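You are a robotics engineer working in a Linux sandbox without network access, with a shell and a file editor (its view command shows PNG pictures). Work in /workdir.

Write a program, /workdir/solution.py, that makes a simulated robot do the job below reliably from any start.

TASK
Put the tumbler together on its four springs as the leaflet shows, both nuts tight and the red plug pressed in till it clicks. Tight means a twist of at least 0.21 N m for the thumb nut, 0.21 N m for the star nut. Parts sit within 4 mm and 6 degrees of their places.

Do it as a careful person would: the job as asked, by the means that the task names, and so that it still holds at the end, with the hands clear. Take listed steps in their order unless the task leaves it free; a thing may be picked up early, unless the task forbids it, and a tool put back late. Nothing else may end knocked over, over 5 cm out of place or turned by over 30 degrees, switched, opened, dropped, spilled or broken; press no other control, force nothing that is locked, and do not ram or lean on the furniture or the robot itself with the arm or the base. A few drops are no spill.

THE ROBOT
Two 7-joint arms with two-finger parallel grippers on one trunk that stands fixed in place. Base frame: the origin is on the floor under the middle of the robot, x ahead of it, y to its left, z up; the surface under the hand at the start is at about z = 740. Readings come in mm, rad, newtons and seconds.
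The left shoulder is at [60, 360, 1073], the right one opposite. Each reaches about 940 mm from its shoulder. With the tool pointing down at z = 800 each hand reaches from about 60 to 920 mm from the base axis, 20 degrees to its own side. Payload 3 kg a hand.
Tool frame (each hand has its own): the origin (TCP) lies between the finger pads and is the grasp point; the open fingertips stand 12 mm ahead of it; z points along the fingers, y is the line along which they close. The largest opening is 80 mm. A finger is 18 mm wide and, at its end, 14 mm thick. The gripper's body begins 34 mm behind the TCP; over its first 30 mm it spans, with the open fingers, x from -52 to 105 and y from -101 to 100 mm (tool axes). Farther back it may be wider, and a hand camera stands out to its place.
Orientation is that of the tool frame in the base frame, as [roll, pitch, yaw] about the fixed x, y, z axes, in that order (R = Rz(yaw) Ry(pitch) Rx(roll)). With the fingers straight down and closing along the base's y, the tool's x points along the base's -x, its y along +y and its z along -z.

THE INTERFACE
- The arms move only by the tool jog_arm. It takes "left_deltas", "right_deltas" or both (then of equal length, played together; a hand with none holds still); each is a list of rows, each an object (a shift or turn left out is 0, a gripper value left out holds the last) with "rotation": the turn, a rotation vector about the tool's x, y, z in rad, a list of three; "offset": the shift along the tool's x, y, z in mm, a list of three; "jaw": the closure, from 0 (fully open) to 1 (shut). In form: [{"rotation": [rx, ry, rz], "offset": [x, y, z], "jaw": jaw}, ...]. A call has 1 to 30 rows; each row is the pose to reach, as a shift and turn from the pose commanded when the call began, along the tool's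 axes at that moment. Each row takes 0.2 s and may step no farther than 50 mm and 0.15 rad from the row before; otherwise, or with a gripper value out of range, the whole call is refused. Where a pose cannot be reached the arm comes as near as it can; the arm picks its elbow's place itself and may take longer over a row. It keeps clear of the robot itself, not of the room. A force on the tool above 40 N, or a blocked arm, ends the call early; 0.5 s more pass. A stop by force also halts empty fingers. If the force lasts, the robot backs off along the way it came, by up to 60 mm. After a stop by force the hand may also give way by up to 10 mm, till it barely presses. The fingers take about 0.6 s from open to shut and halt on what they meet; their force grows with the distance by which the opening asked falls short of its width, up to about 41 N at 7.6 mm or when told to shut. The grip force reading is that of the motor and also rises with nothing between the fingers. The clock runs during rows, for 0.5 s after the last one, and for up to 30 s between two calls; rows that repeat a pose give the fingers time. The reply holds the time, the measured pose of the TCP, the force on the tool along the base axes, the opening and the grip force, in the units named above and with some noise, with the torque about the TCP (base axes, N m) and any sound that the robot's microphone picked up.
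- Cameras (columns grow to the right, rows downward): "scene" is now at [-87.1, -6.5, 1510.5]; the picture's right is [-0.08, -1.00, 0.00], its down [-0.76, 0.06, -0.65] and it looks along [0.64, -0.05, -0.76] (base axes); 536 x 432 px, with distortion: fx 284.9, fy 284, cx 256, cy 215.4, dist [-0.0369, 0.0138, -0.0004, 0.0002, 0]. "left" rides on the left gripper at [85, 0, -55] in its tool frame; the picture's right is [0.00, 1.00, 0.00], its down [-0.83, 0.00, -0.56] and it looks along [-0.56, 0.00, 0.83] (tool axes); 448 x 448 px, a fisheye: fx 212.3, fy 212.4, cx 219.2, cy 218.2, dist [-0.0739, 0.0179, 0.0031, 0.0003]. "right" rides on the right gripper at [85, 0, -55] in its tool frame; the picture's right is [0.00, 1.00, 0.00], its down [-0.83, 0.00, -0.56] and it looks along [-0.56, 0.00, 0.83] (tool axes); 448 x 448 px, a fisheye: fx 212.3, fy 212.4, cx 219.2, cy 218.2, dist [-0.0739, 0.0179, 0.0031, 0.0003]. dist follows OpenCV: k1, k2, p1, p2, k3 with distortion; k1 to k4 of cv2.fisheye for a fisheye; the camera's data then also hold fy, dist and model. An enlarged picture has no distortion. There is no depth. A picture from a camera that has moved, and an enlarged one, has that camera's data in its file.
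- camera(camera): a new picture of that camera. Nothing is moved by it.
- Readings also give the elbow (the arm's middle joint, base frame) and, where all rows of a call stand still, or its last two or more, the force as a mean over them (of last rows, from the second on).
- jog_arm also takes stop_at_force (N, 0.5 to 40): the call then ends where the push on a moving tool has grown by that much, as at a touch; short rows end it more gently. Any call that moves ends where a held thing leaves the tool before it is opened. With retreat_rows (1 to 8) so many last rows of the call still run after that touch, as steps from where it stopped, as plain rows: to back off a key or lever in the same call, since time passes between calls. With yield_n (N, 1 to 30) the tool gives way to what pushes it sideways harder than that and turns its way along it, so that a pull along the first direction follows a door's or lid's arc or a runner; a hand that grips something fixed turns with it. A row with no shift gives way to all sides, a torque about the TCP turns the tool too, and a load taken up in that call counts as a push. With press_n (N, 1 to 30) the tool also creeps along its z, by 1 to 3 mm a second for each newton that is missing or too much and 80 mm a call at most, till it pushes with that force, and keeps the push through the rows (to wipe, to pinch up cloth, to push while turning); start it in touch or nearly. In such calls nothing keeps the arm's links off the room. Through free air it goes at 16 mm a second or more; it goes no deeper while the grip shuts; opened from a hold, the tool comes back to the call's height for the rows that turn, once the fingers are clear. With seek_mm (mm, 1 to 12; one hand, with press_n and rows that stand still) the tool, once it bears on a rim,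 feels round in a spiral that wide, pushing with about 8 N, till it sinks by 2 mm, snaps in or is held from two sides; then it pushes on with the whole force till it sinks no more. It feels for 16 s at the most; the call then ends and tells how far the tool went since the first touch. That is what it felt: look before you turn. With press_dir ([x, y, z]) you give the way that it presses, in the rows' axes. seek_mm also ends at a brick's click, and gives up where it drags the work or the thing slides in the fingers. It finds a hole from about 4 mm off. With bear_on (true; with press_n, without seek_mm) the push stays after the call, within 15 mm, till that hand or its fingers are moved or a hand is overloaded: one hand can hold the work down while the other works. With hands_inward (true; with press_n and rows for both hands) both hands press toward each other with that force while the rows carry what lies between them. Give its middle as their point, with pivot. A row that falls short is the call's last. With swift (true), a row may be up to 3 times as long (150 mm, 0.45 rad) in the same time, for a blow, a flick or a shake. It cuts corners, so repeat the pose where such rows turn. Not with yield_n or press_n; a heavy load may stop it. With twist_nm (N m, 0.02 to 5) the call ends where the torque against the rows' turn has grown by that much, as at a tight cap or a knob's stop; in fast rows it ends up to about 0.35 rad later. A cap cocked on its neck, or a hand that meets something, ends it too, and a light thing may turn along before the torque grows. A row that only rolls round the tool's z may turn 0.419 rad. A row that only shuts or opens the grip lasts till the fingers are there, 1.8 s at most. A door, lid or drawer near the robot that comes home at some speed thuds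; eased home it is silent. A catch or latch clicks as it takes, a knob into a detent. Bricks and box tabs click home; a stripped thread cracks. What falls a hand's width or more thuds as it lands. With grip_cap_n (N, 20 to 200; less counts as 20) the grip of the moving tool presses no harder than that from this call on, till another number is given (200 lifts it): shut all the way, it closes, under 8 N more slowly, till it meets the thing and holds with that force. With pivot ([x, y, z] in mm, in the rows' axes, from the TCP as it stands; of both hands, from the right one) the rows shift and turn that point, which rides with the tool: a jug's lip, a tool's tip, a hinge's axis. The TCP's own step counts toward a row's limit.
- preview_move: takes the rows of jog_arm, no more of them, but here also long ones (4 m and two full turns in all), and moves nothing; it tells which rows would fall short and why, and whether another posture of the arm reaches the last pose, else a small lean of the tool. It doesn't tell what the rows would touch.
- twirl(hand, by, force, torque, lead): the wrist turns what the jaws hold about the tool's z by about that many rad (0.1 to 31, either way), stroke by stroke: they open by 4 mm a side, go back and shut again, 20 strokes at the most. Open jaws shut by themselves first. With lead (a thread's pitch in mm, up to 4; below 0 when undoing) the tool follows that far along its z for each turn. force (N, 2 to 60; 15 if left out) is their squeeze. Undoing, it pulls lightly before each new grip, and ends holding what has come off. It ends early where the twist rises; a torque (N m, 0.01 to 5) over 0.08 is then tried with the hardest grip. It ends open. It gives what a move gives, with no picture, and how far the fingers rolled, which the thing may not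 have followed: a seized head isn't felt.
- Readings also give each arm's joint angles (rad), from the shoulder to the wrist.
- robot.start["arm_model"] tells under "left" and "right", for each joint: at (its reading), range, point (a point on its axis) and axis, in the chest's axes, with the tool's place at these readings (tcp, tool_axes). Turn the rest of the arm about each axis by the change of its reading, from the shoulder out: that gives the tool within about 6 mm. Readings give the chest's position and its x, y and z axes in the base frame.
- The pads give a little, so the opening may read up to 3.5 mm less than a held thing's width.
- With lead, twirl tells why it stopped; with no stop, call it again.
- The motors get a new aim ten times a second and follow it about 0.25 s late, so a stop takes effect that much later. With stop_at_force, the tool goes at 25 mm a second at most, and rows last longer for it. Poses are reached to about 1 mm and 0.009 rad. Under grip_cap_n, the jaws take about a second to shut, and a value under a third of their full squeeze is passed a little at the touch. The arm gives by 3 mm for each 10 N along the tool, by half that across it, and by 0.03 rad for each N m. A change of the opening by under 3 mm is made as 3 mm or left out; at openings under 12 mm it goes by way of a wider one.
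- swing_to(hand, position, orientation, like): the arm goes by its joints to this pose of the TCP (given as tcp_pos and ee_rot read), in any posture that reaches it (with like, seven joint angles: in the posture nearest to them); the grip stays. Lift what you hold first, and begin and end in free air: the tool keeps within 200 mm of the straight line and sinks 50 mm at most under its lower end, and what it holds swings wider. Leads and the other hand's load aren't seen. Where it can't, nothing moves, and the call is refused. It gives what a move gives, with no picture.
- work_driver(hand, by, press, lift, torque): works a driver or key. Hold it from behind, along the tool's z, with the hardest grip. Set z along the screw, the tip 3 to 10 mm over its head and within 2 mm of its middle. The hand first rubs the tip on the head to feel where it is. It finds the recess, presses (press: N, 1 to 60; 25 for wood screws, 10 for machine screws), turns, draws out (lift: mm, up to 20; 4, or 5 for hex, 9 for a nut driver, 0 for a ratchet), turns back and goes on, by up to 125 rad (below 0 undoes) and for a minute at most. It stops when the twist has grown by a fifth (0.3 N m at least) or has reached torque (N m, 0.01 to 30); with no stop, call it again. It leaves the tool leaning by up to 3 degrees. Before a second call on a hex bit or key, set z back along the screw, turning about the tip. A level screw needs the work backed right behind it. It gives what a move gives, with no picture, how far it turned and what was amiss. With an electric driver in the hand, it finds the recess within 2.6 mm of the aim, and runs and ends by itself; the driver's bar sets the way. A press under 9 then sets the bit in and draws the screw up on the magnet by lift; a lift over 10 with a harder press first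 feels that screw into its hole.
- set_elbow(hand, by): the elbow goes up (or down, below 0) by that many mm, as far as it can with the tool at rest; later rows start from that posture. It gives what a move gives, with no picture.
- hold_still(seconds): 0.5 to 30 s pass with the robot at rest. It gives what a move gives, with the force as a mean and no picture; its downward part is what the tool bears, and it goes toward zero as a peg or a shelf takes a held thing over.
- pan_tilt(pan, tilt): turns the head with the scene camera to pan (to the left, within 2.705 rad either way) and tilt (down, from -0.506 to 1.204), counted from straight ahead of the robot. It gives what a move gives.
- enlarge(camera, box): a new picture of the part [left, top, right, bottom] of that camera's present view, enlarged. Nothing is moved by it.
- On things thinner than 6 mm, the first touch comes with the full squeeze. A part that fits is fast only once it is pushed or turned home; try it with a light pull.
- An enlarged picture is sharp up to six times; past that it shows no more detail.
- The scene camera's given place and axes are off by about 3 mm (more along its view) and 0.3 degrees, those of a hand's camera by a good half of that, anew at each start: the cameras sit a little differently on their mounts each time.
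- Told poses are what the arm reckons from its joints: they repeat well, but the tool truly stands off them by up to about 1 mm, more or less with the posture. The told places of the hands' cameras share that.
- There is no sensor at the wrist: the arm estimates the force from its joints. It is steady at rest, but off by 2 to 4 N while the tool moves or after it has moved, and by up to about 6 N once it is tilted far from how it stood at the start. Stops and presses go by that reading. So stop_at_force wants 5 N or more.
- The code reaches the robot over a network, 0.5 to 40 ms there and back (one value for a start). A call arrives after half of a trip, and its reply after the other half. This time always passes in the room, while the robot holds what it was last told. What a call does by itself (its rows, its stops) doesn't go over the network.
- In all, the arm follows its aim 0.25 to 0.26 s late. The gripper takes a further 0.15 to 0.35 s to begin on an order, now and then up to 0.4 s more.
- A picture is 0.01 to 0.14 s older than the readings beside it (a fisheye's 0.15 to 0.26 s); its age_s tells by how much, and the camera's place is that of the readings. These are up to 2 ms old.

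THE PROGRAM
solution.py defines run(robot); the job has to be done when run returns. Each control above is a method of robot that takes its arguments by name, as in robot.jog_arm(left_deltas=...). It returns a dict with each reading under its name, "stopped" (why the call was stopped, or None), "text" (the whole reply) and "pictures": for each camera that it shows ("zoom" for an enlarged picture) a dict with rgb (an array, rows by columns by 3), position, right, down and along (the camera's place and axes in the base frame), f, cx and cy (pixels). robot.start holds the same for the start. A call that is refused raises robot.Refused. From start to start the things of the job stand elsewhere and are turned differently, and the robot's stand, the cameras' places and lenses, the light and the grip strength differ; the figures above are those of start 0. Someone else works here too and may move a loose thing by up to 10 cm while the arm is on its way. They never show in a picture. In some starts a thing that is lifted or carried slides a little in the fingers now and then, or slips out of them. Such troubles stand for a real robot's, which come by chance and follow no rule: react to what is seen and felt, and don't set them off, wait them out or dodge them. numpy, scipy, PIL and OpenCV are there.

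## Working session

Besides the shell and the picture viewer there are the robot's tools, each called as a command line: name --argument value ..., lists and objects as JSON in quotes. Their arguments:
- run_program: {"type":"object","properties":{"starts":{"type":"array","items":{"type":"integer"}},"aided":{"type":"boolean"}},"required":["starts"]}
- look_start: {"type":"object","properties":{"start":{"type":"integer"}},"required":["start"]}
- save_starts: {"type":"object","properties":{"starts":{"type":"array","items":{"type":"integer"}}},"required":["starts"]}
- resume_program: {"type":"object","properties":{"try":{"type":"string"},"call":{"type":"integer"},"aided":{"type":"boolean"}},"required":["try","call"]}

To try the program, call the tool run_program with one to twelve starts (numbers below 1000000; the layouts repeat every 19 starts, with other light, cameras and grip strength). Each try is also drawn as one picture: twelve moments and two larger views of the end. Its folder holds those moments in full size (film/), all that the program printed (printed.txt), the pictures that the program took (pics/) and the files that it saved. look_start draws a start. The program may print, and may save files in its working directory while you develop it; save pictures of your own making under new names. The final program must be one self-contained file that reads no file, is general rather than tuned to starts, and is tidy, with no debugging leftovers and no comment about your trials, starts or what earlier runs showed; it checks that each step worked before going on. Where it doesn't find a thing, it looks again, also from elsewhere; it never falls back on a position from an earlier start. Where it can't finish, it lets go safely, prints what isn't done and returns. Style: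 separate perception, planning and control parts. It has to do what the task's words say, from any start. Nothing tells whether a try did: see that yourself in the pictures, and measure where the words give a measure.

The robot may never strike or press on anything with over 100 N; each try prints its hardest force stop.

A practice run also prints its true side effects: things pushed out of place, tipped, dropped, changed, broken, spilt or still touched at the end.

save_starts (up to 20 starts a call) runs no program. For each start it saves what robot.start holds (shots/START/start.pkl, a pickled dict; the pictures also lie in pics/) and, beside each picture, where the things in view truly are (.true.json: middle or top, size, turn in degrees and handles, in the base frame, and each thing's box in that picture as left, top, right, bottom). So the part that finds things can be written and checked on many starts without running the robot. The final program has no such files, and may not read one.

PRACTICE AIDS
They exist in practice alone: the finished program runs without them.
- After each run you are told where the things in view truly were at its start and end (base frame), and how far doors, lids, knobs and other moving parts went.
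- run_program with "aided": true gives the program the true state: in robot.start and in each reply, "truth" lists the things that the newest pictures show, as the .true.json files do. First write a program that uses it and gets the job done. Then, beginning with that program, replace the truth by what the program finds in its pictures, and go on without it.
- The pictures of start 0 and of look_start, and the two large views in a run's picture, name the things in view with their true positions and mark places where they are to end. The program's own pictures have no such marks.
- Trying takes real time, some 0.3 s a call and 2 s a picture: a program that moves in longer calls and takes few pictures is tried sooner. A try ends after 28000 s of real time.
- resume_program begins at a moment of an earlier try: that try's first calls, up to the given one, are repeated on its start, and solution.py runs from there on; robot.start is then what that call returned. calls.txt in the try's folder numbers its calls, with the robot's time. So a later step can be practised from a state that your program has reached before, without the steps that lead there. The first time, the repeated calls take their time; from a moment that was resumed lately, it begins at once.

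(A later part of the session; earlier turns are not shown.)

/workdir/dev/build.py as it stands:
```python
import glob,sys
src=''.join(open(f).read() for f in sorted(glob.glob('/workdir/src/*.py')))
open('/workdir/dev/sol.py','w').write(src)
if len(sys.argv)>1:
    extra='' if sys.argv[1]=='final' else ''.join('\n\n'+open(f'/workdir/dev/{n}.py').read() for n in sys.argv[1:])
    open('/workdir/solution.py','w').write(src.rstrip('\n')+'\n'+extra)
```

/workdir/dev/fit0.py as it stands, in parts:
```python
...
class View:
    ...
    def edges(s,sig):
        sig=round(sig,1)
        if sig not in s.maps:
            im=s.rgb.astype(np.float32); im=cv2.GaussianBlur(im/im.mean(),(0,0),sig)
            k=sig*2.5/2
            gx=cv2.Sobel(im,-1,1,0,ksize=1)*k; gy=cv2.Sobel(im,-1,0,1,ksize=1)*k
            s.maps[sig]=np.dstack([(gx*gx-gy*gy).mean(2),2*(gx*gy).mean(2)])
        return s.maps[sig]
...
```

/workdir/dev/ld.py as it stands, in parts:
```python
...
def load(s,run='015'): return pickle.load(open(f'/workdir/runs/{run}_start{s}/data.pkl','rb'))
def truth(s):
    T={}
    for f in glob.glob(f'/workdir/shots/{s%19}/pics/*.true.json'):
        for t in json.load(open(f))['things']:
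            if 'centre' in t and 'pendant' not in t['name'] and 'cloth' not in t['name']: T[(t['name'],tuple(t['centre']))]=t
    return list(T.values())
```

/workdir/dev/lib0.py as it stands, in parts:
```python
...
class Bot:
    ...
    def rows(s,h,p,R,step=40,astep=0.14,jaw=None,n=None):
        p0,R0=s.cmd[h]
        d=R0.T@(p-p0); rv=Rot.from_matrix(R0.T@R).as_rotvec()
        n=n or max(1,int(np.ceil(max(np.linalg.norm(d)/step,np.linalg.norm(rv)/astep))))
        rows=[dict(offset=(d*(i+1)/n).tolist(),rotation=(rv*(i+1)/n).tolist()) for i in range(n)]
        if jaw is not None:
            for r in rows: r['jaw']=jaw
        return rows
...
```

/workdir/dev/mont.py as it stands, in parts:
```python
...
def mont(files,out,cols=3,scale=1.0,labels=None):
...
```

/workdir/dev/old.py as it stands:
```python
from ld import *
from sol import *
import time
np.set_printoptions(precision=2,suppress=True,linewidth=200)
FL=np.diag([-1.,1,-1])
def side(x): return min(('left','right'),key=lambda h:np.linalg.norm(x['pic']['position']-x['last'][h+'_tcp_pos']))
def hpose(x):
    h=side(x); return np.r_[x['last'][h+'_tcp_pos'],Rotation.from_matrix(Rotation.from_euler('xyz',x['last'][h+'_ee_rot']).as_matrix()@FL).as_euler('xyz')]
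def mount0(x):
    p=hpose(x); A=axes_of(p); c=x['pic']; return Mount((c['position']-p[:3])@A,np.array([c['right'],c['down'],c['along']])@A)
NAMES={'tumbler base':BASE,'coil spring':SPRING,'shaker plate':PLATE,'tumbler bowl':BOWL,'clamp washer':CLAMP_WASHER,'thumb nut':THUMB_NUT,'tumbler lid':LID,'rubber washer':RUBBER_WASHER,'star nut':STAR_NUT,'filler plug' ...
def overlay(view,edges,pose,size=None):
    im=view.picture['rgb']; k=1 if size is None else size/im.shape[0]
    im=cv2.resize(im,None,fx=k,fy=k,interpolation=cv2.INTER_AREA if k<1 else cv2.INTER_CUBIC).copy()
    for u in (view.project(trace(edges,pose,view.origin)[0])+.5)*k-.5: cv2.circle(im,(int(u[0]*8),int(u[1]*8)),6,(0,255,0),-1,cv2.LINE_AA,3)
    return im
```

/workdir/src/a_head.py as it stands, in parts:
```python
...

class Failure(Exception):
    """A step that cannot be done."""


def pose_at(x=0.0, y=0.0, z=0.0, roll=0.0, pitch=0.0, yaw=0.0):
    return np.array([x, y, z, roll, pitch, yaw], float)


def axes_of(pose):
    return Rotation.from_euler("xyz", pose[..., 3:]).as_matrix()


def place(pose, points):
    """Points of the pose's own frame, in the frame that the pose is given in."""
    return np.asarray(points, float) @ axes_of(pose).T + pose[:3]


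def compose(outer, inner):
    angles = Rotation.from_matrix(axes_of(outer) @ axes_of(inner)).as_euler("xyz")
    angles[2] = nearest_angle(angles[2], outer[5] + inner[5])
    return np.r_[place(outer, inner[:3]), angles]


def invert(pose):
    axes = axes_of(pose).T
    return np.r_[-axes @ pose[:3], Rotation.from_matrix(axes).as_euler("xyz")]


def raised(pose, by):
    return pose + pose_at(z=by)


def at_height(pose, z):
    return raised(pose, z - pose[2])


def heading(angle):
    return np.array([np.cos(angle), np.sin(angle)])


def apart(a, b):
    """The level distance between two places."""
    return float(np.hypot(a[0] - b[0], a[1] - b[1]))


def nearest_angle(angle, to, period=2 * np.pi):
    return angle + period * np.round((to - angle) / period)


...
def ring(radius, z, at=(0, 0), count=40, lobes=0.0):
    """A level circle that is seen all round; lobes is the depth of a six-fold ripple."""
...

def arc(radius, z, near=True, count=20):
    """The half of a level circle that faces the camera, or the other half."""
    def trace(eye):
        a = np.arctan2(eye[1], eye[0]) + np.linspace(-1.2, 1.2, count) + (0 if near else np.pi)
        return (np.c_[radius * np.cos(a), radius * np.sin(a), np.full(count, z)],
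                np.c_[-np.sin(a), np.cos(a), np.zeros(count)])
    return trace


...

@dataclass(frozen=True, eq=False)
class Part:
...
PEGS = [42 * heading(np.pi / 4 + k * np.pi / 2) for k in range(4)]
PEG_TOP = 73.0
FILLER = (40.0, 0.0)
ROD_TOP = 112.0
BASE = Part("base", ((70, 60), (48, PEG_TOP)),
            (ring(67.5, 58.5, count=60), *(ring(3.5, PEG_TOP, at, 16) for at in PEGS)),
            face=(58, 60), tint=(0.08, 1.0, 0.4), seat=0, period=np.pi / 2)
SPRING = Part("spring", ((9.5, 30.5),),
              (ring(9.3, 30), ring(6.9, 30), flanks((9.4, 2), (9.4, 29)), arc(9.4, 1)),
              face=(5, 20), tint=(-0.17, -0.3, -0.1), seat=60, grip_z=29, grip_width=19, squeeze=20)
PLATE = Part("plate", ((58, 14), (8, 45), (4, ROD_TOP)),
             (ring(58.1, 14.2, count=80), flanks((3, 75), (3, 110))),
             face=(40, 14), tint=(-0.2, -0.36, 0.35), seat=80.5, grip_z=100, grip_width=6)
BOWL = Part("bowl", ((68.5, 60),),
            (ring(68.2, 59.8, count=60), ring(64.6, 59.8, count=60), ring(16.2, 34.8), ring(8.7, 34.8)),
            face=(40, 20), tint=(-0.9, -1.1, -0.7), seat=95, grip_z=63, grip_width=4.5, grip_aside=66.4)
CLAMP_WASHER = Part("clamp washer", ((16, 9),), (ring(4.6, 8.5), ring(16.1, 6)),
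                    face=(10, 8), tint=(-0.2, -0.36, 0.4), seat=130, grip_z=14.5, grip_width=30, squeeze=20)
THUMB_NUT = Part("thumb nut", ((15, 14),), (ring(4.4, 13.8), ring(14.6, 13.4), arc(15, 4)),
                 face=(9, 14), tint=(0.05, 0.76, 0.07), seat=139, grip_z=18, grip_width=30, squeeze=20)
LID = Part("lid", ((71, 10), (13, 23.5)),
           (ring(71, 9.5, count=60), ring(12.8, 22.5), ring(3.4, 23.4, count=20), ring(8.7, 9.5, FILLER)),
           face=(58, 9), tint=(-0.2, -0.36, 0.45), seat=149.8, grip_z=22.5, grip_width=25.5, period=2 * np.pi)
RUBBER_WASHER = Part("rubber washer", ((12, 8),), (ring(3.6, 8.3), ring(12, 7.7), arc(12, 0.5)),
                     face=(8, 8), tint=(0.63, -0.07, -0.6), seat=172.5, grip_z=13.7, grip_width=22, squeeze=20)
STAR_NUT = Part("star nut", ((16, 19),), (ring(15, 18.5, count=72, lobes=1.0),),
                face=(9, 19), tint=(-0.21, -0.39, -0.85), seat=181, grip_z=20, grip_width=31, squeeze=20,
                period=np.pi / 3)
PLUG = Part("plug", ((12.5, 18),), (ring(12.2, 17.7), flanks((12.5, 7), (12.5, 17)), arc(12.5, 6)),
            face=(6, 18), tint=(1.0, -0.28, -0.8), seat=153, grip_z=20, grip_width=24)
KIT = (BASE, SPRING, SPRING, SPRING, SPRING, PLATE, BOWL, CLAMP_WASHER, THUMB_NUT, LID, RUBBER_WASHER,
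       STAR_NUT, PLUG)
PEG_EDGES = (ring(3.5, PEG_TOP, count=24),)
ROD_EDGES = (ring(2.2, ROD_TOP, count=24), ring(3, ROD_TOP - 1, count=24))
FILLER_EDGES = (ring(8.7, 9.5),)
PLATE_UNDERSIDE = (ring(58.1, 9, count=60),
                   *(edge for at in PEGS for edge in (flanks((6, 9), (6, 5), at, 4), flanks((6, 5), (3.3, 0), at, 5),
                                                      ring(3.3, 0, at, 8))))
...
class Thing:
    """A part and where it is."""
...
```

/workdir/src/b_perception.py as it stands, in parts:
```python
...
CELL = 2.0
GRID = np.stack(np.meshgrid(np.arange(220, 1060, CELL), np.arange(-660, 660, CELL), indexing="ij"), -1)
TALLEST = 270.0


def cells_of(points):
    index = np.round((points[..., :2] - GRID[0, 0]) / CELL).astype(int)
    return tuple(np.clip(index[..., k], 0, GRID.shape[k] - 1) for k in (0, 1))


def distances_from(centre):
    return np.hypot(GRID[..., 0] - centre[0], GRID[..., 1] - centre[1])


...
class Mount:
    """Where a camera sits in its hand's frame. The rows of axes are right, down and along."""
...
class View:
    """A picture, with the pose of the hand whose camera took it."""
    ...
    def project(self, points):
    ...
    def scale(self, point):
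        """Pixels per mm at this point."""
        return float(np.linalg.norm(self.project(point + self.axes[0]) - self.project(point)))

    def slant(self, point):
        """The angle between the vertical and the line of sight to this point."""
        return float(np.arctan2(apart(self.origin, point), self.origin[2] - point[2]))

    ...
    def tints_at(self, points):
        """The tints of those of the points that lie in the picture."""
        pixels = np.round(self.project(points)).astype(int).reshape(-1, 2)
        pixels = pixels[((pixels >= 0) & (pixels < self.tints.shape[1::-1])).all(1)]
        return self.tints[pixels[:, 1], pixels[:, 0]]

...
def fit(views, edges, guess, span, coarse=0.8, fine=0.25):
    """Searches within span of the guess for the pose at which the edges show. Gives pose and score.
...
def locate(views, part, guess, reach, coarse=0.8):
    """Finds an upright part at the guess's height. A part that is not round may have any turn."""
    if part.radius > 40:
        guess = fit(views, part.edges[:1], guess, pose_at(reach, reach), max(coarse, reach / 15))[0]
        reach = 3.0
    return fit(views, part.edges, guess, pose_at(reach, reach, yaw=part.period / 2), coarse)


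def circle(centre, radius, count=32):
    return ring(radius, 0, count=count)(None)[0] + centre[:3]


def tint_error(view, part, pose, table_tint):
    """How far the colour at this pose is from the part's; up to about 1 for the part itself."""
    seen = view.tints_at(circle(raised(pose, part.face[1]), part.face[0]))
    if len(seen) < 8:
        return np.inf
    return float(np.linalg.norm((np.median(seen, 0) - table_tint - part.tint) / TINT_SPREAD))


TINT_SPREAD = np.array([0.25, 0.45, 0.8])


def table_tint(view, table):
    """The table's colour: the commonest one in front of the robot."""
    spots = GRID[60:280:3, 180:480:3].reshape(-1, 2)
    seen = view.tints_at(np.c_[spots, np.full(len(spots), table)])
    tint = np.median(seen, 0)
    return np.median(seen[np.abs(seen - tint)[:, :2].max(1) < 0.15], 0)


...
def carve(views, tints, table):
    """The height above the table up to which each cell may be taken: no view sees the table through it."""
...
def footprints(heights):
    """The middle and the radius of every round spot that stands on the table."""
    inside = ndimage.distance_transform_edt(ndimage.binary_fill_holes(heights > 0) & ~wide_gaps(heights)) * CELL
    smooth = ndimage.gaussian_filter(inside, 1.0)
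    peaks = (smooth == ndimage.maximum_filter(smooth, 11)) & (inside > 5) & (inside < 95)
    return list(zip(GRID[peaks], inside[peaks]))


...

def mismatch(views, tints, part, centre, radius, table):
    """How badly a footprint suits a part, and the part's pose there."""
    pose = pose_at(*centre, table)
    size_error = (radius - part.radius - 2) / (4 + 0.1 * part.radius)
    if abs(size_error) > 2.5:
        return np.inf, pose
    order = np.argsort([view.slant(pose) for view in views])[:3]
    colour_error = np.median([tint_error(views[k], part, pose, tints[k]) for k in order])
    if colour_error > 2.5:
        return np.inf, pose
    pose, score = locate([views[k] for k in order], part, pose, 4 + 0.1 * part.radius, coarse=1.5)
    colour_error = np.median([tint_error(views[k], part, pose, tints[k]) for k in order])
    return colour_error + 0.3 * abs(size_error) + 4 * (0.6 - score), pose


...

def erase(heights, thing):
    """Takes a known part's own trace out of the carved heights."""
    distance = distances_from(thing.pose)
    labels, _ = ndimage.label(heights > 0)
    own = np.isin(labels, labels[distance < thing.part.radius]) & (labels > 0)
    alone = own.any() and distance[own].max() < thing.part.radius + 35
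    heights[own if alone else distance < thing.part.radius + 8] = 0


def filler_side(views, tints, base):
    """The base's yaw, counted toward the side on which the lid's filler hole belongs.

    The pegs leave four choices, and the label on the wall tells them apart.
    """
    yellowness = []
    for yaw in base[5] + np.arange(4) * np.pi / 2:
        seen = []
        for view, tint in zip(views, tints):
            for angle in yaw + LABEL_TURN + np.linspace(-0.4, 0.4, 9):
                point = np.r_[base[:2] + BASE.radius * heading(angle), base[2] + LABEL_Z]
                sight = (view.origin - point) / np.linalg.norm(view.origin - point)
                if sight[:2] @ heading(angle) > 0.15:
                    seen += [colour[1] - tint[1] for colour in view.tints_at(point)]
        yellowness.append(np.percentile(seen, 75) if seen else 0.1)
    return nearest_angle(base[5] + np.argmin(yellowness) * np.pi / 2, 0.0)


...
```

View /workdir/pics/m.png

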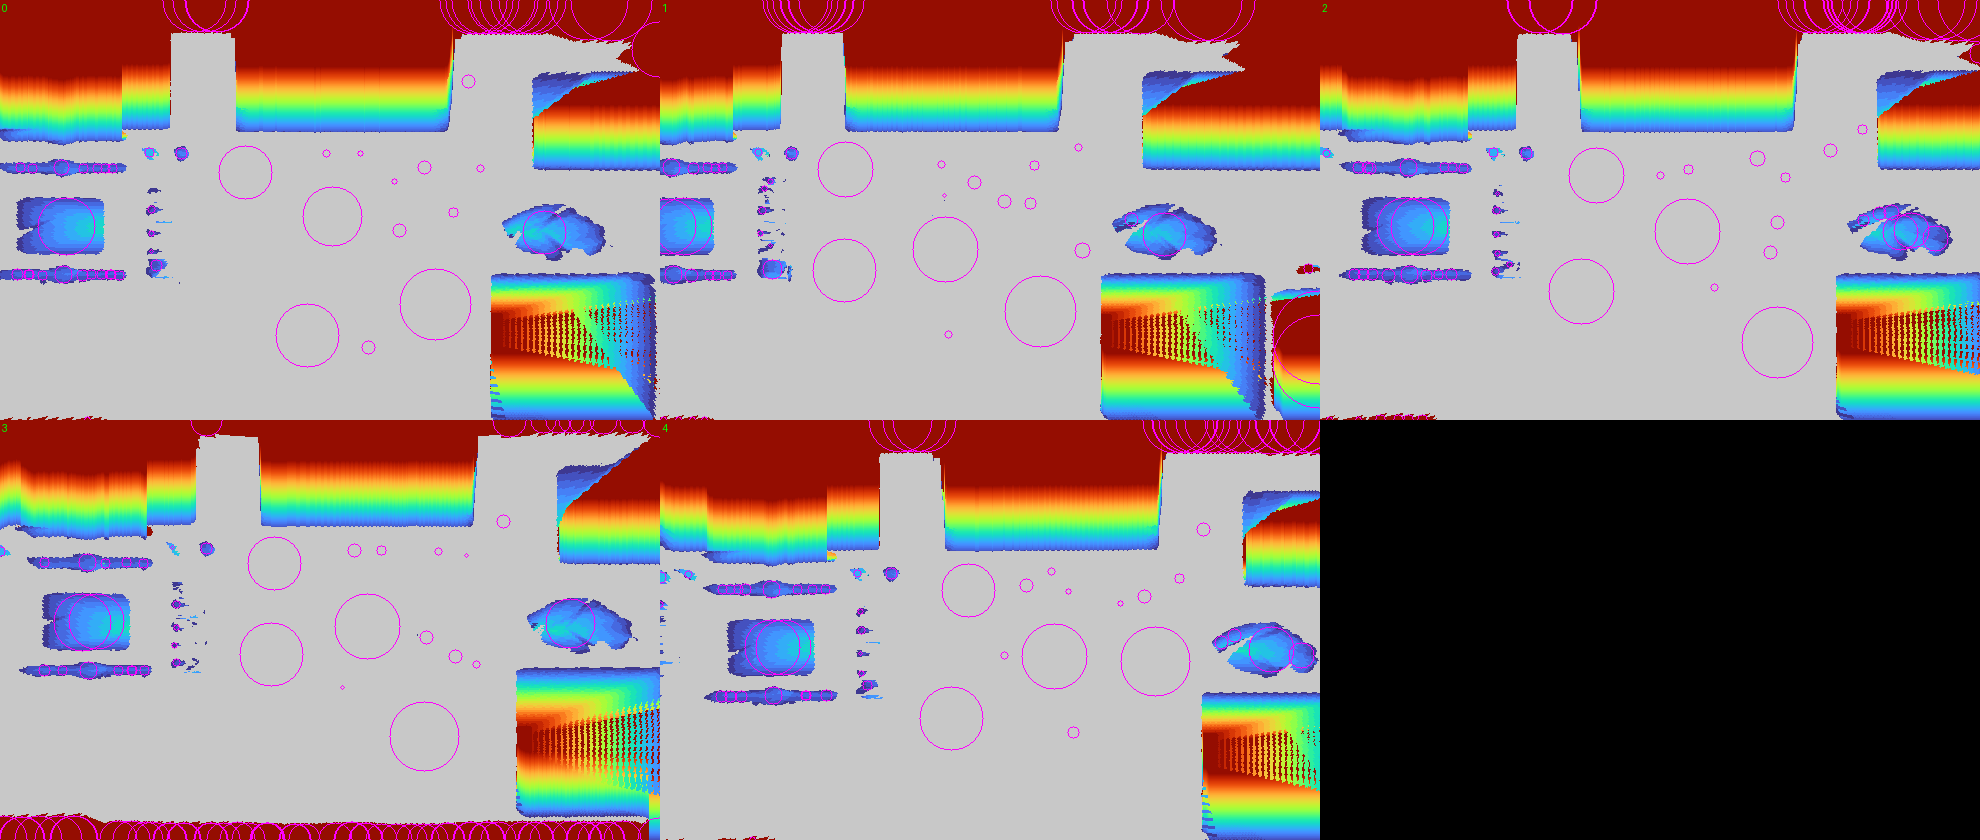

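```bash
cd /workdir; python - <<'E'
import re
s=open('src/a_head.py').read()
for a,b in [('(0.08, 1.0, 0.4)','(0.03, 0.8, 0.3)'),('(-0.17, -0.3, -0.1)','(-0.17, -0.31, -0.2)'),('(-0.2, -0.36, 0.35)','(-0.2, -0.35, 0.3)'),('(-0.9, -1.1, -0.7)','(-0.55, -0.92, -0.7)'),('(-0.2, -0.36, 0.4)','(-0.19, -0.34, 0.3)'),('(0.05, 0.76, 0.07)','(0.05, 0.66, -0.03)'),('(0.63, -0.07, -0.6)','(0.55, -0.06, -0.57)'),('(-0.21, -0.39, -0.85)','(-0.18, -0.33, -0.82)'),('(1.0, -0.28, -0.8)','(0.92, -0.24, -0.72)')]:
    assert a in s; s=s.replace(a,b)
open('src/a_head.py','w').write(s)
s=open('src/b_perception.py').read(); s=s.replace('(inside > 5)','(inside > 3.5)'); open('src/b_perception.py','w').write(s)
E
python dev/build.py; cat > /tmp/t.py <<'E'
import sys; sys.path.insert(0,'dev')
from old import *
M=pickle.load(open('/tmp/M.pkl','rb')); out=[]; R={}
rng=np.random.default_rng(0)
for s in (1,7,9,10,15):
    D=load(s); T=truth(s)
    for a,b in zip(D,D[1:]):
        n=a['tag'][3:]
        if a['tag'][:3]!='hi:' or n not in NAMES: continue
        part=NAMES[n]; c=min(T,key=lambda t:apart(t['centre'],hpose(a))); g=pose_at(*c['centre'][:2],740)
        row=[]
        for x in (a,b):
            v=View(x['pic'],hpose(x),M[s,side(x)]); t=time.time()
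            p,sc=locate([v],part,g+pose_at(*rng.uniform(-5,5,2)),12); dt=time.time()-t
            tt=np.median(v.tints_at(circle(p,part.radius+10,64)),0)
            row+=[*(p-g)[:2],sc,tint_error(v,part,p,tt)]
            if n=='coil spring' and len(out)<24: out.append(overlay(v,part.edges,p,300))
        others=max([(locate([v],q,g,4)[1],q.name) for q in set(KIT) if q is not part and (q.radius>40)==(part.radius>40)])
        R.setdefault(n,[]).append(row)
        if part is LID: print('lid yaw',np.degrees(p[5]),c['yaw'],dt)
        row.append(others[0])
for n,r in R.items():
    r=np.array(r); print(n.ljust(14),len(r),'mean',r.mean(0),'\n'+' '*18,'sd',r.std(0),'minscore',r[:,[2,6]].min(),'max tint',r[:,[3,7]].max().round(2),'hi-lo',(r[:,:2]-r[:,4:6]).mean(0),(r[:,:2]-r[:,4:6]).std(0))
mont(out,'pics/m.png',6,1)
E
python /tmp/t.py | sed 's/np.float64//g'
```

```text
lid yaw 55.242985507006615 55.0 0.34360408782958984
lid yaw 75.78498619155984 76.0 0.36086177825927734
lid yaw -106.41455856475422 -106.0 0.36580348014831543
lid yaw -107.89782199330264 -108.0 0.36626195907592773
lid yaw -98.26107587119064 -98.0 0.36536574363708496
shaker plate   4 mean [0.4  0.16 0.78 0.2  0.17 0.33 0.74 0.08 0.19] 
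                   sd [0.31 0.36 0.03 0.02 0.35 0.21 0.02 0.02 0.01] minscore 0.706292216989012 max tint 0.24 hi-lo [ 0.23 -0.18] [0.24 0.17]
tumbler bowl   5 mean [ 0.59 -0.09  0.75  5.19  0.55 -0.09  0.76  5.    0.35] 
                   sd [0.48 0.4  0.02 0.15 0.53 0.38 0.02 0.12 0.  ] minscore 0.7189515552435326 max tint 5.37 hi-lo [0.04 0.01] [0.1  0.07]
coil spring    14 mean [-0.31  0.28  0.58  0.3  -1.01  0.28  0.55  0.35  0.41] 
                   sd [0.73 0.41 0.04 0.18 1.02 0.37 0.05 0.09 0.04] minscore 0.4476152908123989 max tint 0.53 hi-lo [0.7  0.01] [0.55 0.23]
clamp washer   3 mean [0.67 0.14 0.85 0.19 0.66 0.06 0.84 0.17 0.61] 
                   sd [0.55 0.26 0.01 0.05 0.46 0.3  0.01 0.03 0.01] minscore 0.8352242607341014 max tint 0.26 hi-lo [0.02 0.09] [0.17 0.06]
tumbler lid    5 mean [ 0.14  0.18  0.78  0.12 -0.07  0.07  0.78  0.12  0.2 ] 
                   sd [0.39 0.19 0.01 0.01 0.3  0.29 0.01 0.02 0.01] minscore 0.7658838169600113 max tint 0.15 hi-lo [0.21 0.11] [0.13 0.16]
thumb nut      4 mean [0.41 0.29 0.62 0.29 0.35 0.27 0.61 0.28 0.62] 
                   sd [0.2  0.22 0.01 0.03 0.47 0.27 0.03 0.05 0.02] minscore 0.5856592793831028 max tint 0.36 hi-lo [0.07 0.02] [0.61 0.2 ]
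star nut       3 mean [-1.12  0.25  0.43  0.17 -1.66  0.14  0.5   0.15  0.26] 
                   sd [0.66 0.27 0.02 0.04 0.14 0.12 0.02 0.05 0.01] minscore 0.3971861582938161 max tint 0.21 hi-lo [0.54 0.11] [0.53 0.17]
filler plug    3 mean [-0.28 -0.03  0.57  0.39 -1.45 -0.05  0.56  0.43  0.29] 
                   sd [0.28 0.29 0.01 0.12 0.24 0.44 0.02 0.13 0.01] minscore 0.5433749769754082 max tint 0.61 hi-lo [1.17 0.02] [0.12 0.15]
rubber washer  4 mean [-0.1   0.02  0.69  0.32  0.13 -0.01  0.7   0.35  0.28] 
                   sd [0.32 0.24 0.01 0.04 0.15 0.27 0.01 0.03 0.02] minscore 0.678272540846913 max tint 0.38 hi-lo [-0.23  0.03] [0.32 0.13]
```

View /workdir/pics/m.png

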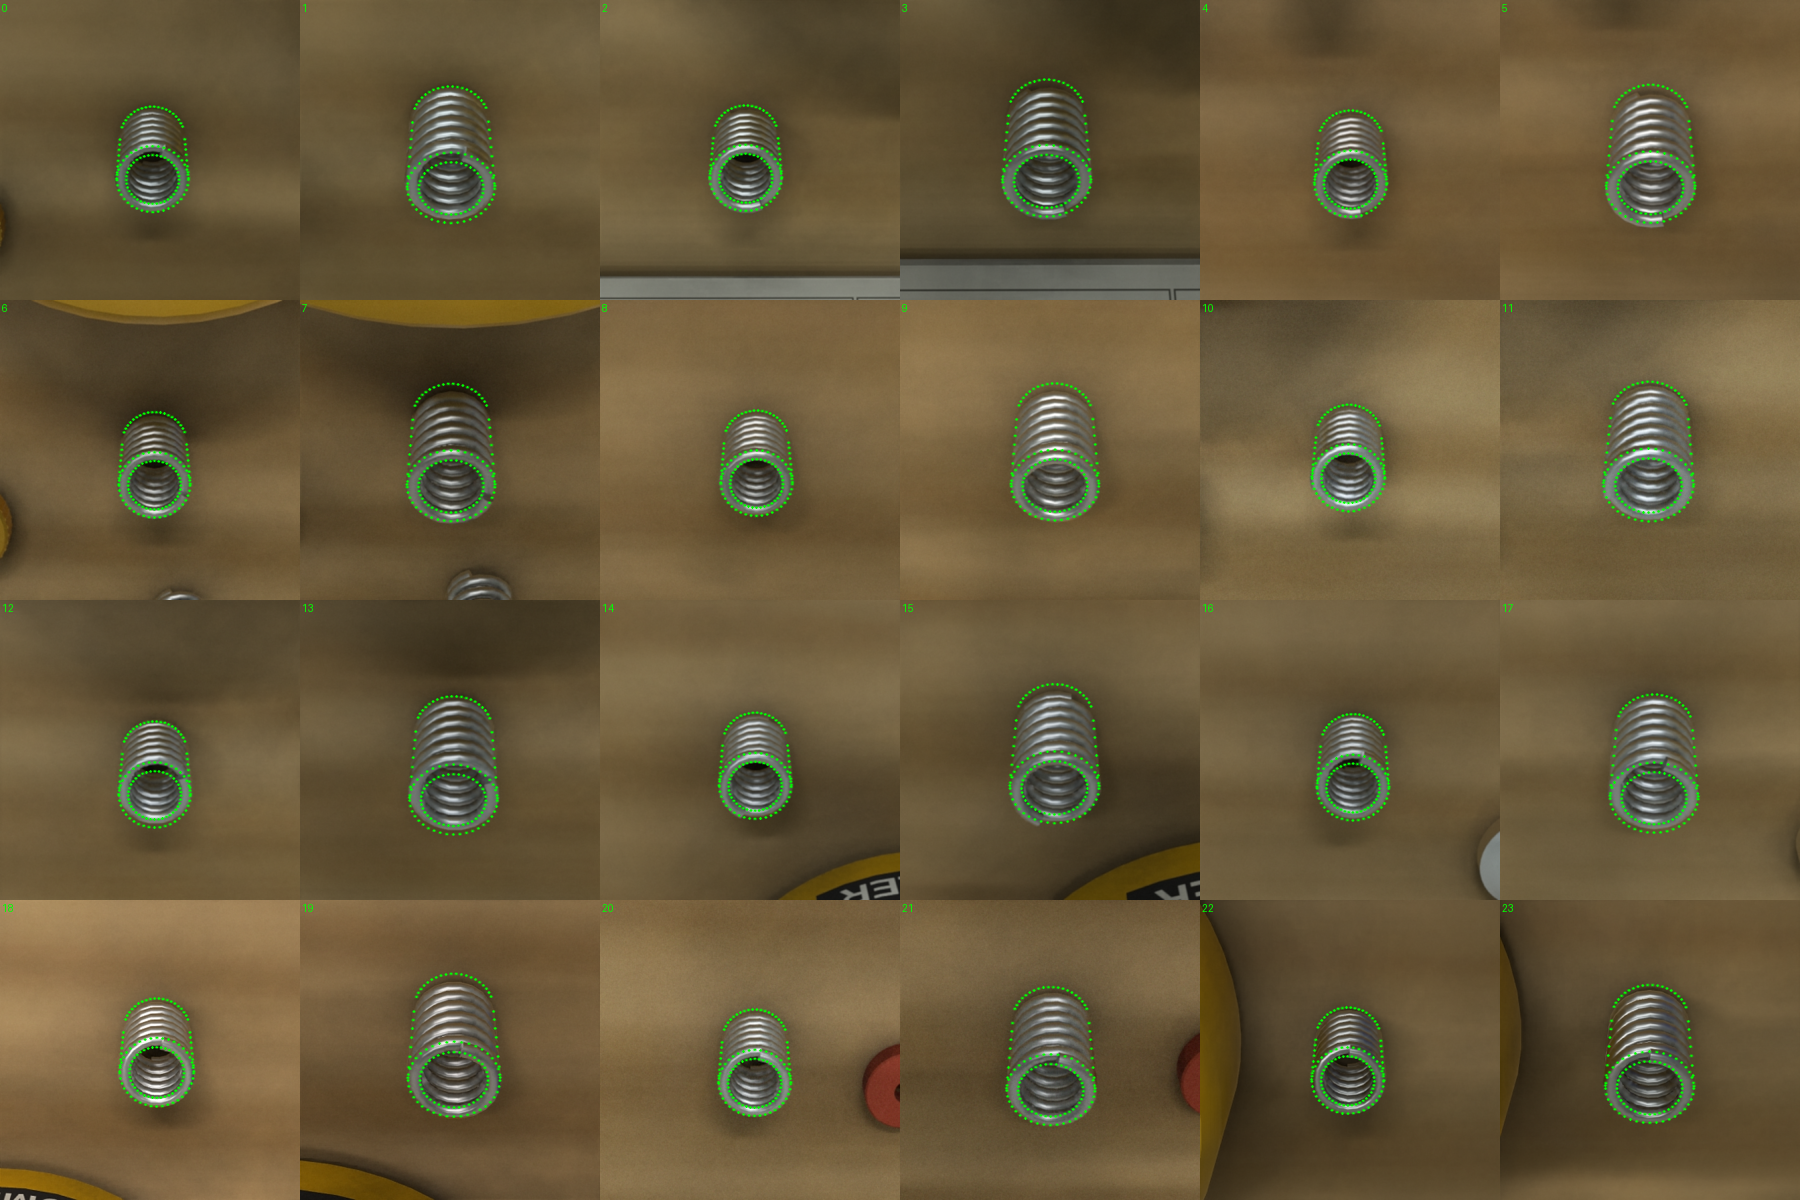

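```bash
cd /workdir; python - <<'E'
s=open('src/a_head.py').read()
a=s.index('def arc(');b=s.index('@dataclass(frozen=True')
s=s[:a]+'''def arc(radius, z, count=20):
    """The side of a low circle that faces the camera; it is hidden from straight above."""
    def trace(eye):
        shown = count if np.hypot(*eye[:2]) > radius + 15 else 0
        a = np.arctan2(eye[1], eye[0]) + np.linspace(-1.2, 1.2, shown)
        return np.c_[radius * np.cos(a), radius * np.sin(a), np.full(shown, z)], np.c_[-np.sin(a), np.cos(a), 0 * a]
    return trace


def flanks(low, high, at=(0, 0), count=8):
    """The two outlines of a round wall between the circles low and high, each (radius, z)."""
    def trace(eye):
        shown = count if apart(eye, at) > high[0] + 15 else 0
        toward = np.arctan2(eye[1] - at[1], eye[0] - at[0])
        ends = np.array([[[*(at + radius * heading(toward + side)), z] for radius, z in (low, high)]
                         for side in (np.pi / 2, -np.pi / 2)])
        return (np.linspace(ends[:, 0], ends[:, 1], shown).reshape(-1, 3),
                np.tile(ends[:, 1] - ends[:, 0], (shown, 1)))
    return trace


'''+s[b:]
open('src/a_head.py','w').write(s)
s=open('src/b_perception.py').read()
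a=s.index('def mismatch(');b=s.index('def erase(')
s=s[:a]+'''def mismatch(views, tints, part, pose, radius):
    """How badly a footprint of this radius suits the part, and the part's pose there."""
    size_error = abs(radius - part.radius) / (4 + 0.12 * part.radius)
    if size_error > 2.5:
        return np.inf, pose
    steepest = np.argsort([view.slant(pose) for view in views])[:3]
    errors = {k: tint_error(views[k], part, pose, tints[k]) for k in steepest}
    best = sorted(errors, key=errors.get)[:2]
    if errors[best[0]] > 2:
        return np.inf, pose
    pose, score = locate([views[k] for k in best], part, pose, 4 + 0.1 * part.radius, coarse=1.5)
    colour_error = np.mean([tint_error(views[k], part, pose, tints[k]) for k in best])
    return colour_error + 0.3 * size_error + 4 * (0.6 - score), pose


def identify(views, tints, spots, wanted, refuted):
    """Shares the footprints out among the wanted (part, height of its foot); None where none suits."""
    suits = {}
    for part, z in set(wanted):
        suits[part, z] = [(np.inf, None) if any(t.part is part and apart(t.pose, centre) < 12 for t in refuted)
                          else mismatch(views, tints, part, pose_at(*centre, z), radius) for centre, radius in spots]
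    costs = np.array([[min(cost, WORST_MISMATCH) for cost, _ in suits[kind]] for kind in wanted])
    found = [None] * len(wanted)
    for k, spot in zip(*optimize.linear_sum_assignment(costs.reshape(len(wanted), len(spots)))):
        if costs[k, spot] < WORST_MISMATCH:
            found[k] = Thing(wanted[k][0], suits[wanted[k]][spot][1])
    return found


'''+s[b:]
s=s.replace('''TINT_SPREAD = np.array([0.25, 0.45, 0.8])


''','').replace('''TALLEST = 270.0
''','''TALLEST = 270.0
TINT_SPREAD = np.array([0.25, 0.45, 0.8])
WORST_MISMATCH = 2.2
''')
open('src/b_perception.py','w').write(s)
E
cat > src/c_planning.py <<'E'
# ---------------------------------------------------------------------------------------------
# Planning
# ---------------------------------------------------------------------------------------------

SIDES = {"left": 1, "right": -1}
SHOULDERS = {side: np.array([60.0, 360.0 * sign, 1073.0]) for side, sign in SIDES.items()}
FULL_STRETCH = 714.0             # from the shoulder to the middle of the wrist
WRIST_RANGE = (-3.648, 2.077)    # of the last joint
MARGINS = (4, 8, 14, 24)
YAWS = np.radians(np.arange(-300, 300, 5.0))
UPRIGHT = ((0.0, 0.0),)
LEANS = tuple((roll, pitch) for roll in np.radians([0, -6, 6])
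              for pitch in np.radians([0, -8, 8, -16, 16, -23, 24, 32, 40]))


def wrist_of(side, poses):
    up = axes_of(poses)[..., 2]
    flange = poses[..., :3] + 207 * up
    back = SHOULDERS[side] - flange
    back -= up * np.sum(back * up, -1, keepdims=True)
    return flange + 88 * back / np.linalg.norm(back, axis=-1, keepdims=True)


def stretch(side, poses):
    return np.linalg.norm(wrist_of(side, poses) - SHOULDERS[side], axis=-1)


def bearing(side, poses):
    return np.arctan2(poses[..., 1] - SHOULDERS[side][1], poses[..., 0] - SHOULDERS[side][0])


def yaw_with(side, pose, wrist_angle):
    """The hand's yaw at this place and angle of the last joint."""
    return bearing(side, pose) + SIDES[side] * wrist_angle


def wrist_allows(side, poses):
    angle = SIDES[side] * (poses[..., 5] - bearing(side, poses))
    slack = 0.2 + np.abs(poses[..., 3:5]).sum(-1)
    return (angle > WRIST_RANGE[0] + slack) & (angle < WRIST_RANGE[1] - slack)


def within_reach(side, pose):
    """The pose, drawn toward the shoulder as far as the arm's length demands."""
    pose = pose.copy()
    for _ in range(3):
        pose[:2] -= max(0.0, stretch(side, pose) - FULL_STRETCH) * heading(bearing(side, pose))
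    return pose


def box_shell(low, high, step=9.0):
    """Points on the sides and the bottom of a box."""
    points = np.array(list(itertools.product(*(np.linspace(a, b, int(np.ceil((b - a) / step)) + 1)
                                               for a, b in zip(low, high)))))
    return points[np.isclose(points, low).any(1) | np.isclose(points, high)[:, :2].any(1)]


HAND_BODY = np.vstack([box_shell((-32, -101, 34), (32, 101, 155)), box_shell((32, -20, 42), (52, 20, 100)),
                       box_shell((-105, -22, 35), (-32, 22, 100)),
                       *(ring(50, z)(None)[0] for z in range(100, 240, 15))])


def hand_points(opening, load=None):
    """The hand's hull in its own frame, with that of the part that it holds."""
    inner = opening / 2
    finger = np.vstack([box_shell((-9, inner, -12), (9, inner + 14, 5), 5),
                        box_shell((-12, inner, 5), (12, inner + 22, 34), 6)])
    hull = [HAND_BODY, finger, finger * [1, -1, 1]]
    if load is not None:
        hull += [place(load.pose, circle(pose_at(), share * load.part.radius)) for share in (0.1, 0.55, 1.0)]
    return np.vstack(hull)


def forearm_points(side, poses):
    """The underside of the wrist and forearm. The elbow stands higher than this takes it to."""
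    wrist = wrist_of(side, poses)
    along = SHOULDERS[side] - wrist
    along /= np.linalg.norm(along, axis=-1, keepdims=True)
    across = np.cross(along, [0, 0, 1])
    offsets = np.array(list(itertools.product(np.arange(-60, 300, 30), np.arange(-75, 76, 30))))
    return wrist[:, None] + offsets[:, :1] * along[:, None] + offsets[:, 1:] * across[:, None] - [0, 0, 45]


class Relief:
    """The tops of everything that a hand must stay clear of."""

    def __init__(self, table, clutter, things):
        self.table = table
        self.tops = np.where(clutter > 0, table + clutter, 0).astype(np.float32)
        for thing in things:
            distance = distances_from(thing.pose)
            for radius, top in thing.part.bulk:
                np.maximum(self.tops, thing.pose[2] + top, out=self.tops, where=distance <= radius)
        self.grown = {margin: min(margin, 16) + cv2.dilate(
            self.tops, cv2.getStructuringElement(cv2.MORPH_ELLIPSE, (int(2 * margin / CELL) + 1,) * 2))
            for margin in MARGINS}

    def headroom(self, points, margin):
        return (points[..., 2] - self.grown[margin][cells_of(points)]).min(-1)

    def lift_needed(self, side, poses, hull):
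        """How far each pose has to be raised for the hand and the arm to be well clear."""
        points = hull @ np.swapaxes(axes_of(poses), 1, 2) + poses[:, None, :3]
        room = np.minimum(self.headroom(points, MARGINS[-1]), self.headroom(forearm_points(side, poses), MARGINS[-1]))
        return np.maximum(0, -np.minimum(room, points[..., 2].min(-1) - self.table - 20))

    def clearance(self, side, poses, hull):
        """The widest of the margins that each pose keeps, or 0. It holds all the way up from there."""
        points = hull @ np.swapaxes(axes_of(poses), 1, 2) + poses[:, None, :3]
        kept = np.max([margin * (self.headroom(points, margin) >= 0) for margin in MARGINS[:-1]], 0)
        return kept * ((points[:, :len(HAND_BODY), 2].min(-1) > self.table + 6)
                       & (self.headroom(forearm_points(side, poses), MARGINS[-1]) >= 0))


class World:
    """What is known of the table: the loose parts, the tumbler so far and the height of all else."""

    def __init__(self, table):
        self.table = table
        self.clutter = np.full(GRID.shape[:2], TALLEST, np.float32)
        self.loose = []
        self.base = None
        self.fitted = []         # in the base's frame

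    def on_base(self, thing):
        return Thing(thing.part, compose(self.base, thing.pose))

    def relief(self, without=None, finished=False):
        """With finished, the tumbler counts with the height that it will have."""
        things = [thing for thing in self.loose if thing is not without]
        if self.base is not None:
            planned = [Thing(part, pose_at(z=part.seat)) for part in (PLATE, LID, STAR_NUT) if finished]
            things += [self.on_base(thing) for thing in [Thing(BASE, pose_at()), *self.fitted, *planned]]
        return Relief(self.table, self.clutter, things)


def opening_for(part):
    return part.grip_width + (14 if part.grip_width > 10 else 20)


def cruise_height(relief, side, start, goal, hull):
    """The lowest height at which the hand can go straight from above the start to above the goal."""
    z = max(start[2], goal[2])
    count = 2 + int(max(apart(start, goal) / 15, np.abs(goal - start)[3:].max() / 0.12))
    return z + relief.lift_needed(side, np.linspace(at_height(start, z), at_height(goal, z), count), hull).max()


def plan_view(relief, side, now, target, distance, hull, mount):
    """A pose from which the hand's camera looks down on the target, as steeply as can be."""
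    poses, costs = [], []
    for short in (0, 30, 70, 120):
        eye = target[:3] + np.r_[-short * heading(bearing(side, target)), distance]
        poses += [np.r_[eye - place(pose_at(yaw=yaw), mount.origin), 0, 0, yaw] for yaw in YAWS[::2]]
        costs += [short / 8] * len(YAWS[::2])
    poses = np.array(poses)
    lifts = relief.lift_needed(side, poses, hull)
    poses[:, 2] += lifts
    costs += lifts / 25 + 0.4 * np.abs(poses[:, 5] - now[5]) + np.maximum(0, stretch(side, poses) - 680) / 25
    costs[~wrist_allows(side, poses) | (stretch(side, poses) > FULL_STRETCH - 4)] = np.inf
    if np.isinf(costs.min()):
        raise Failure(f"the {side} hand cannot get a view of a part")
    return poses[costs.argmin()]


def plan_grasp(relief, side, thing, yaw, leans, goal=None):
    """The (cost, pose) of the best grasp, near this yaw; the pose is None if there is none.

    With a goal, the wrist must also be able to turn the part to it.
    """
    part, poses = thing.part, []
    for roll, pitch in leans:
        lowest_tip = 12 * np.cos(pitch) + 9 * abs(np.sin(pitch)) + (opening_for(part) / 2 + 14) * abs(np.sin(roll))
        z = thing.pose[2] + max(part.grip_z - 10 * abs(pitch), lowest_tip + 1.2)
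        poses += [pose_at(*(thing.pose[:2] + aside * heading(a + np.pi / 2)), z, roll, pitch, a)
                  for a in YAWS for aside in {part.grip_aside, -part.grip_aside}]
    poses = np.array(poses)
    usable = wrist_allows(side, poses) & (stretch(side, poses) < FULL_STRETCH - (10 if leans == UPRIGHT else 0))
    if goal is not None:
        landings = poses + (goal - thing.pose)
        landings[:, 5] = nearest_angle(landings[:, 5], yaw_with(side, goal, np.mean(WRIST_RANGE)))
        usable &= wrist_allows(side, landings - pose_at(yaw=0.1)) & wrist_allows(side, landings + pose_at(yaw=0.1))
    poses = poses[usable]
    if not len(poses):
        return np.inf, None
    clearance = relief.clearance(side, poses, hand_points(opening_for(part)))
    costs = (16 / np.maximum(clearance, 1) + 8 * np.abs(poses[:, 3]) + 2 * np.abs(poses[:, 4])
             + stretch(side, poses) / 300 + np.maximum(0, stretch(side, poses) - 690) / 10
             + 0.15 * np.abs(poses[:, 5] - yaw))
    costs[clearance == 0] = np.inf
    return (costs.min(), poses[costs.argmin()]) if clearance.any() else (np.inf, None)


def hand_poses(load, target):
    """The poses of the hand that bring its load to the target, in all the turns that fit there."""
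    period = load.part.period if load.part is LID else np.pi / 2 if load.part is PLATE else np.radians(10)
    turns = period * np.arange(-np.ceil(9 / period), np.ceil(9 / period) + 1)
    return np.array([compose(target + pose_at(yaw=turn), invert(load.pose)) for turn in turns])


def plan_mounting(side, now, load, target, across=None):
    """The hand's pose with its load at the target. With across, the jaws close across that direction."""
    poses = hand_poses(load, target)
    costs = 0.3 * np.abs(poses[:, 5] - now[5]) + np.maximum(0, stretch(side, poses) - 620) / 30
    if across is not None:
        costs += 10 * np.abs(np.sin(poses[:, 5] - across))
    costs[~wrist_allows(side, poses) | (stretch(side, poses) > FULL_STRETCH)] = np.inf
    if np.isinf(costs.min()):
        raise Mishap(f"the {side} hand cannot turn the {load.part.name} to its place")
    return poses[costs.argmin()]


def plan_parking(world, side, now, load, takers):
    """The hand's pose for putting its load on a free spot, where one of the takers can grasp it upright."""
    relief, later = world.relief(), world.relief(finished=True)
    room = CELL * ndimage.distance_transform_edt(later.tops == 0)[::10, ::10]
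    spots = GRID[::10, ::10][(room > load.part.radius + 45) & (GRID[::10, ::10, 0] > 360)]
    hull = hand_points(opening_for(load.part), load)
    for spot in sorted(spots, key=lambda spot: apart(spot, now) + 0.5 * apart(spot, world.base)):
        target = pose_at(*spot, world.table)
        near = [taker for taker in takers if stretch(taker, raised(target, 20)) < 670]
        if not near or apart(spot, world.base) < 160 + load.part.radius:
            continue
        poses = hand_poses(load, target)
        poses = poses[wrist_allows(side, poses) & (stretch(side, poses) < 690)]
        poses = poses[relief.clearance(side, poses, hull) == MARGINS[-2]] if len(poses) else poses
        if len(poses) and any(plan_grasp(later, taker, Thing(load.part, target), 0, UPRIGHT)[0] < 4 for taker in near):
            return poses[np.argmin(np.abs(poses[:, 5] - now[5]))]
    raise Failure(f"there is no free spot for the {load.part.name}")


E
cat > src/d_control.py <<'E'
# ---------------------------------------------------------------------------------------------
# Control
# ---------------------------------------------------------------------------------------------

TOOL_AXES = np.diag([-1.0, 1.0, -1.0])    # of the robot's tool frame, in the hand's frame
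WIDEST_OPENING = 80.0


def eased(demand):
    """Shares of a move, one a row, that start and end softly; demand is its length in full rows."""
    for count in itertools.count(1):
        speeds = np.minimum(np.minimum(np.arange(count), np.arange(count)[::-1]) + 1, 3)
        if speeds.max() / speeds.sum() * demand <= 1:
            return np.cumsum(speeds) / speeds.sum()


class Arm:
    """One arm, with its gripper and its camera."""

    def __init__(self, robot, side):
        self.robot, self.side, self.readings = robot, side, robot.start
        self.aim = self.pose
        self.lens = robot.start["pictures"][side]
        axes = axes_of(self.aim)
        self.mount = Mount((np.array(self.lens["position"]) - self.aim[:3]) @ axes,
                           np.array([self.lens[name] for name in ("right", "down", "along")]) @ axes)
        self.table_tint = None
        self.load = None         # the part in the jaws, with its pose in the hand's frame
        self.first_sight = None  # that pose as the camera saw it at the grasp

    def read(self, name):
        return np.array(self.readings[f"{self.side}_{name}"], float)

    @property
    def pose(self):
        axes = Rotation.from_euler("xyz", self.read("ee_rot")).as_matrix() @ TOOL_AXES
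        pose = np.r_[self.read("tcp_pos"), Rotation.from_matrix(axes).as_euler("xyz")]
        pose[5] = nearest_angle(pose[5], yaw_with(self.side, pose, self.read("joint angles")[6]))
        return pose

    @property
    def gap(self):
        return float(self.read("finger_gap"))

    @property
    def hull(self):
        return hand_points(self.gap, self.load)

    def jog(self, rows, **options):
        self.readings = self.robot.jog_arm(**{f"{self.side}_deltas": rows}, **options)

    def follow(self, path, **options):
        """Goes through the poses, one a row. Tells whether it was stopped."""
        axes = axes_of(self.aim) @ TOOL_AXES
        self.jog([{"offset": ((pose - self.aim)[:3] @ axes).tolist(),
                   "rotation": Rotation.from_matrix(axes.T @ axes_of(pose) @ TOOL_AXES).as_rotvec().tolist()}
                  for pose in path], **options)
        stopped = bool(self.readings["stopped"])
        self.aim = self.pose if stopped or "out of reach" in self.readings["text"] else path[-1]
        if self.load is not None and self.gap < 0.5 * self.load.part.grip_width:
            lost, self.load = self.load, None
            raise Mishap(f"the {lost.part.name} slipped out of the fingers")
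        return stopped

    def move(self, goal, step=45.0, **options):
        """Goes straight to the goal by at most step a row. Tells whether it was stopped."""
        start = self.aim
        turn = np.linalg.norm((goal - start)[3:])
        demand = max(np.linalg.norm((goal - start)[:3]) / step, turn / 0.13)
        ends = np.linspace(start, goal, 1 + int(np.ceil(max(demand / 27, turn / 2.9, 1))))
        for begin, end in zip(ends, ends[1:]):
            path = [within_reach(self.side, begin + share * (end - begin)) for share in eased(demand / (len(ends) - 1))]
            if self.follow(path, **options):
                return True
        return False

    def go(self, goal):
        """Moves through free air and checks that it arrived."""
        if np.abs((goal - self.aim) * [1, 1, 1, 100, 100, 100]).max() < 0.2:
            return
        for _ in range(2):
            if self.move(goal, 45.0 if self.load is None else 35.0):
                raise Mishap(f"the {self.side} hand met something: {self.readings['stopped']}")
            miss = np.abs(self.pose - within_reach(self.side, goal))
            if miss[:3].max() < 5 and miss[3:].max() < 0.05:
                return
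        raise Mishap(f"the {self.side} hand cannot get where it should")

    def travel(self, relief, goal):
        """Goes up, across and down to the goal."""
        z = cruise_height(relief, self.side, self.aim, goal, self.hull)
        for pose in (at_height(self.aim, z), at_height(goal, z), goal):
            self.go(pose)

    def settle(self, goal):
        """Comes down to the goal, always the same way, till the load or TCP stands right above its place."""
        point = np.zeros(3) if self.load is None else self.load.pose[:3]
        aim = goal.copy()
        for _ in range(3):
            self.go(aim + pose_at(-2, -2, 10))
            self.follow([aim + pose_at(-1, -1, 5), aim, aim])
            miss = (place(self.pose, point) - place(goal, point))[:2]
            if np.linalg.norm(miss) < 0.3:
                break
            aim = aim - pose_at(*miss)

    def lower(self, z, step=2.5, force=6.0):
        """Feels its way down to z and gives the height reached. A second try sorts out a false touch."""
        goal = at_height(self.aim, z)
        for _ in range(3):
            before = self.pose[2]
            if not self.move(goal, step, stop_at_force=force) or self.pose[2] < z + 2.5 or before - self.pose[2] < 1:
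                break
        return self.pose[2]

    def open(self, gap):
        self.load = None
        self.jog([{"jaw": float(np.clip(1 - gap / WIDEST_OPENING, 0, 1))}])

    def squeeze(self, force):
        self.jog([{"jaw": 1.0}], grip_cap_n=force)

    def twirl(self, by, torque):
        """Turns the nut between the jaws. Gives the turn and whether the twist ended it."""
        self.readings = self.robot.twirl(hand=self.side, by=by, force=15, torque=torque)
        self.aim = self.pose
        return abs(self.readings.get("fingers rolled", 0.0)), bool(self.readings["stopped"])

    def rest(self):
        self.readings = self.robot.hold_still(seconds=0.5)

    def look_round(self):
        self.rest()
        return View(self.robot.camera(camera=self.side)["pictures"][self.side], self.pose, self.mount)

    def look_at(self, centre, radius):
        """An enlarged view of what lies within the radius of this point."""
        self.rest()
        whole = View(self.lens, self.pose, self.mount)
        middle = np.array([self.lens["cx"], self.lens["cy"]])
        pixel = whole.project(centre[:3])
        half = np.clip(radius * whole.scale(centre[:3]), 38, 125)
        while np.linalg.norm(np.abs(pixel - middle) + half) > 205:
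            pixel = middle + 0.95 * (pixel - middle)
        box = np.round(np.r_[pixel - half, pixel + half]).astype(int).tolist()
        return View(self.robot.enlarge(camera=self.side, box=box)["pictures"]["zoom"], self.pose, self.mount)


E
cat > src/e_job.py <<'E'
# ---------------------------------------------------------------------------------------------
# The job
# ---------------------------------------------------------------------------------------------

NOMINAL_TABLE = 740.0
HOVER = 100.0            # above a grasp
PLAIN = 0.33             # the least score of a part that is really there
SURVEY_SHIFTS = ((0, 0), (-50, 90), (-50, -90))
SEARCH = [np.zeros(2)] + [reach * heading(k * np.pi / 3 + reach) for reach in (1.3, 2.6) for k in (0, 3, 1, 4, 2, 5)]
NUT_TURNS = 6.0
WRENCH_HEIGHT = {THUMB_NUT: 21.7, STAR_NUT: 22.0}    # of the TCP above the nut's seat, clear of the rod's tip
TIGHT = 0.36             # N m; the springs start to tip at about 0.5


class Job:
    def __init__(self, robot):
        self.arms = [Arm(robot, side) for side in SIDES]
        self.world = World(NOMINAL_TABLE)
        self.refuted = []
        self.survey_views = []
        self.to_do = list(KIT[1:])

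    def run(self):
        self.retry("find the base", self.measure_base, first_survey=True)
        for part in dict.fromkeys(self.to_do):
            self.retry(f"bring the {part.name} within reach", lambda: self.bring_near(part))
        while self.to_do:
            self.retry(f"fit the {self.to_do[0].name}", self.fit_next)

    def retry(self, aim, step, first_survey=False):
        for attempt in range(6):
            try:
                if attempt or first_survey:
                    self.empty_hands()
                    self.survey(SURVEY_SHIFTS[attempt // 2])
                return step()
            except Mishap as mishap:
                print(f"While trying to {aim}: {mishap}.")
        raise Failure(f"could not {aim}")

    # Sharing the room between the arms

    def park(self, arm):
        spot = pose_at(380, 520 * SIDES[arm.side], self.world.table + 360)
        if apart(arm.aim, spot) > 1:
            arm.travel(self.world.relief(), spot + pose_at(yaw=np.clip(arm.aim[5], -1.2, 1.2)))

    def other(self, arm):
        return self.arms[1 - self.arms.index(arm)]

    def send(self, arm, goal):
        self.park(self.other(arm))
        arm.travel(self.world.relief(), goal)

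    def fitters(self):
        """The arms that reach the top of the tumbler."""
        return [arm for arm in self.arms if stretch(arm.side, pose_at(*self.world.base[:2], self.world.table + 270)) < 700]

    def empty_hands(self):
        for arm in self.arms:
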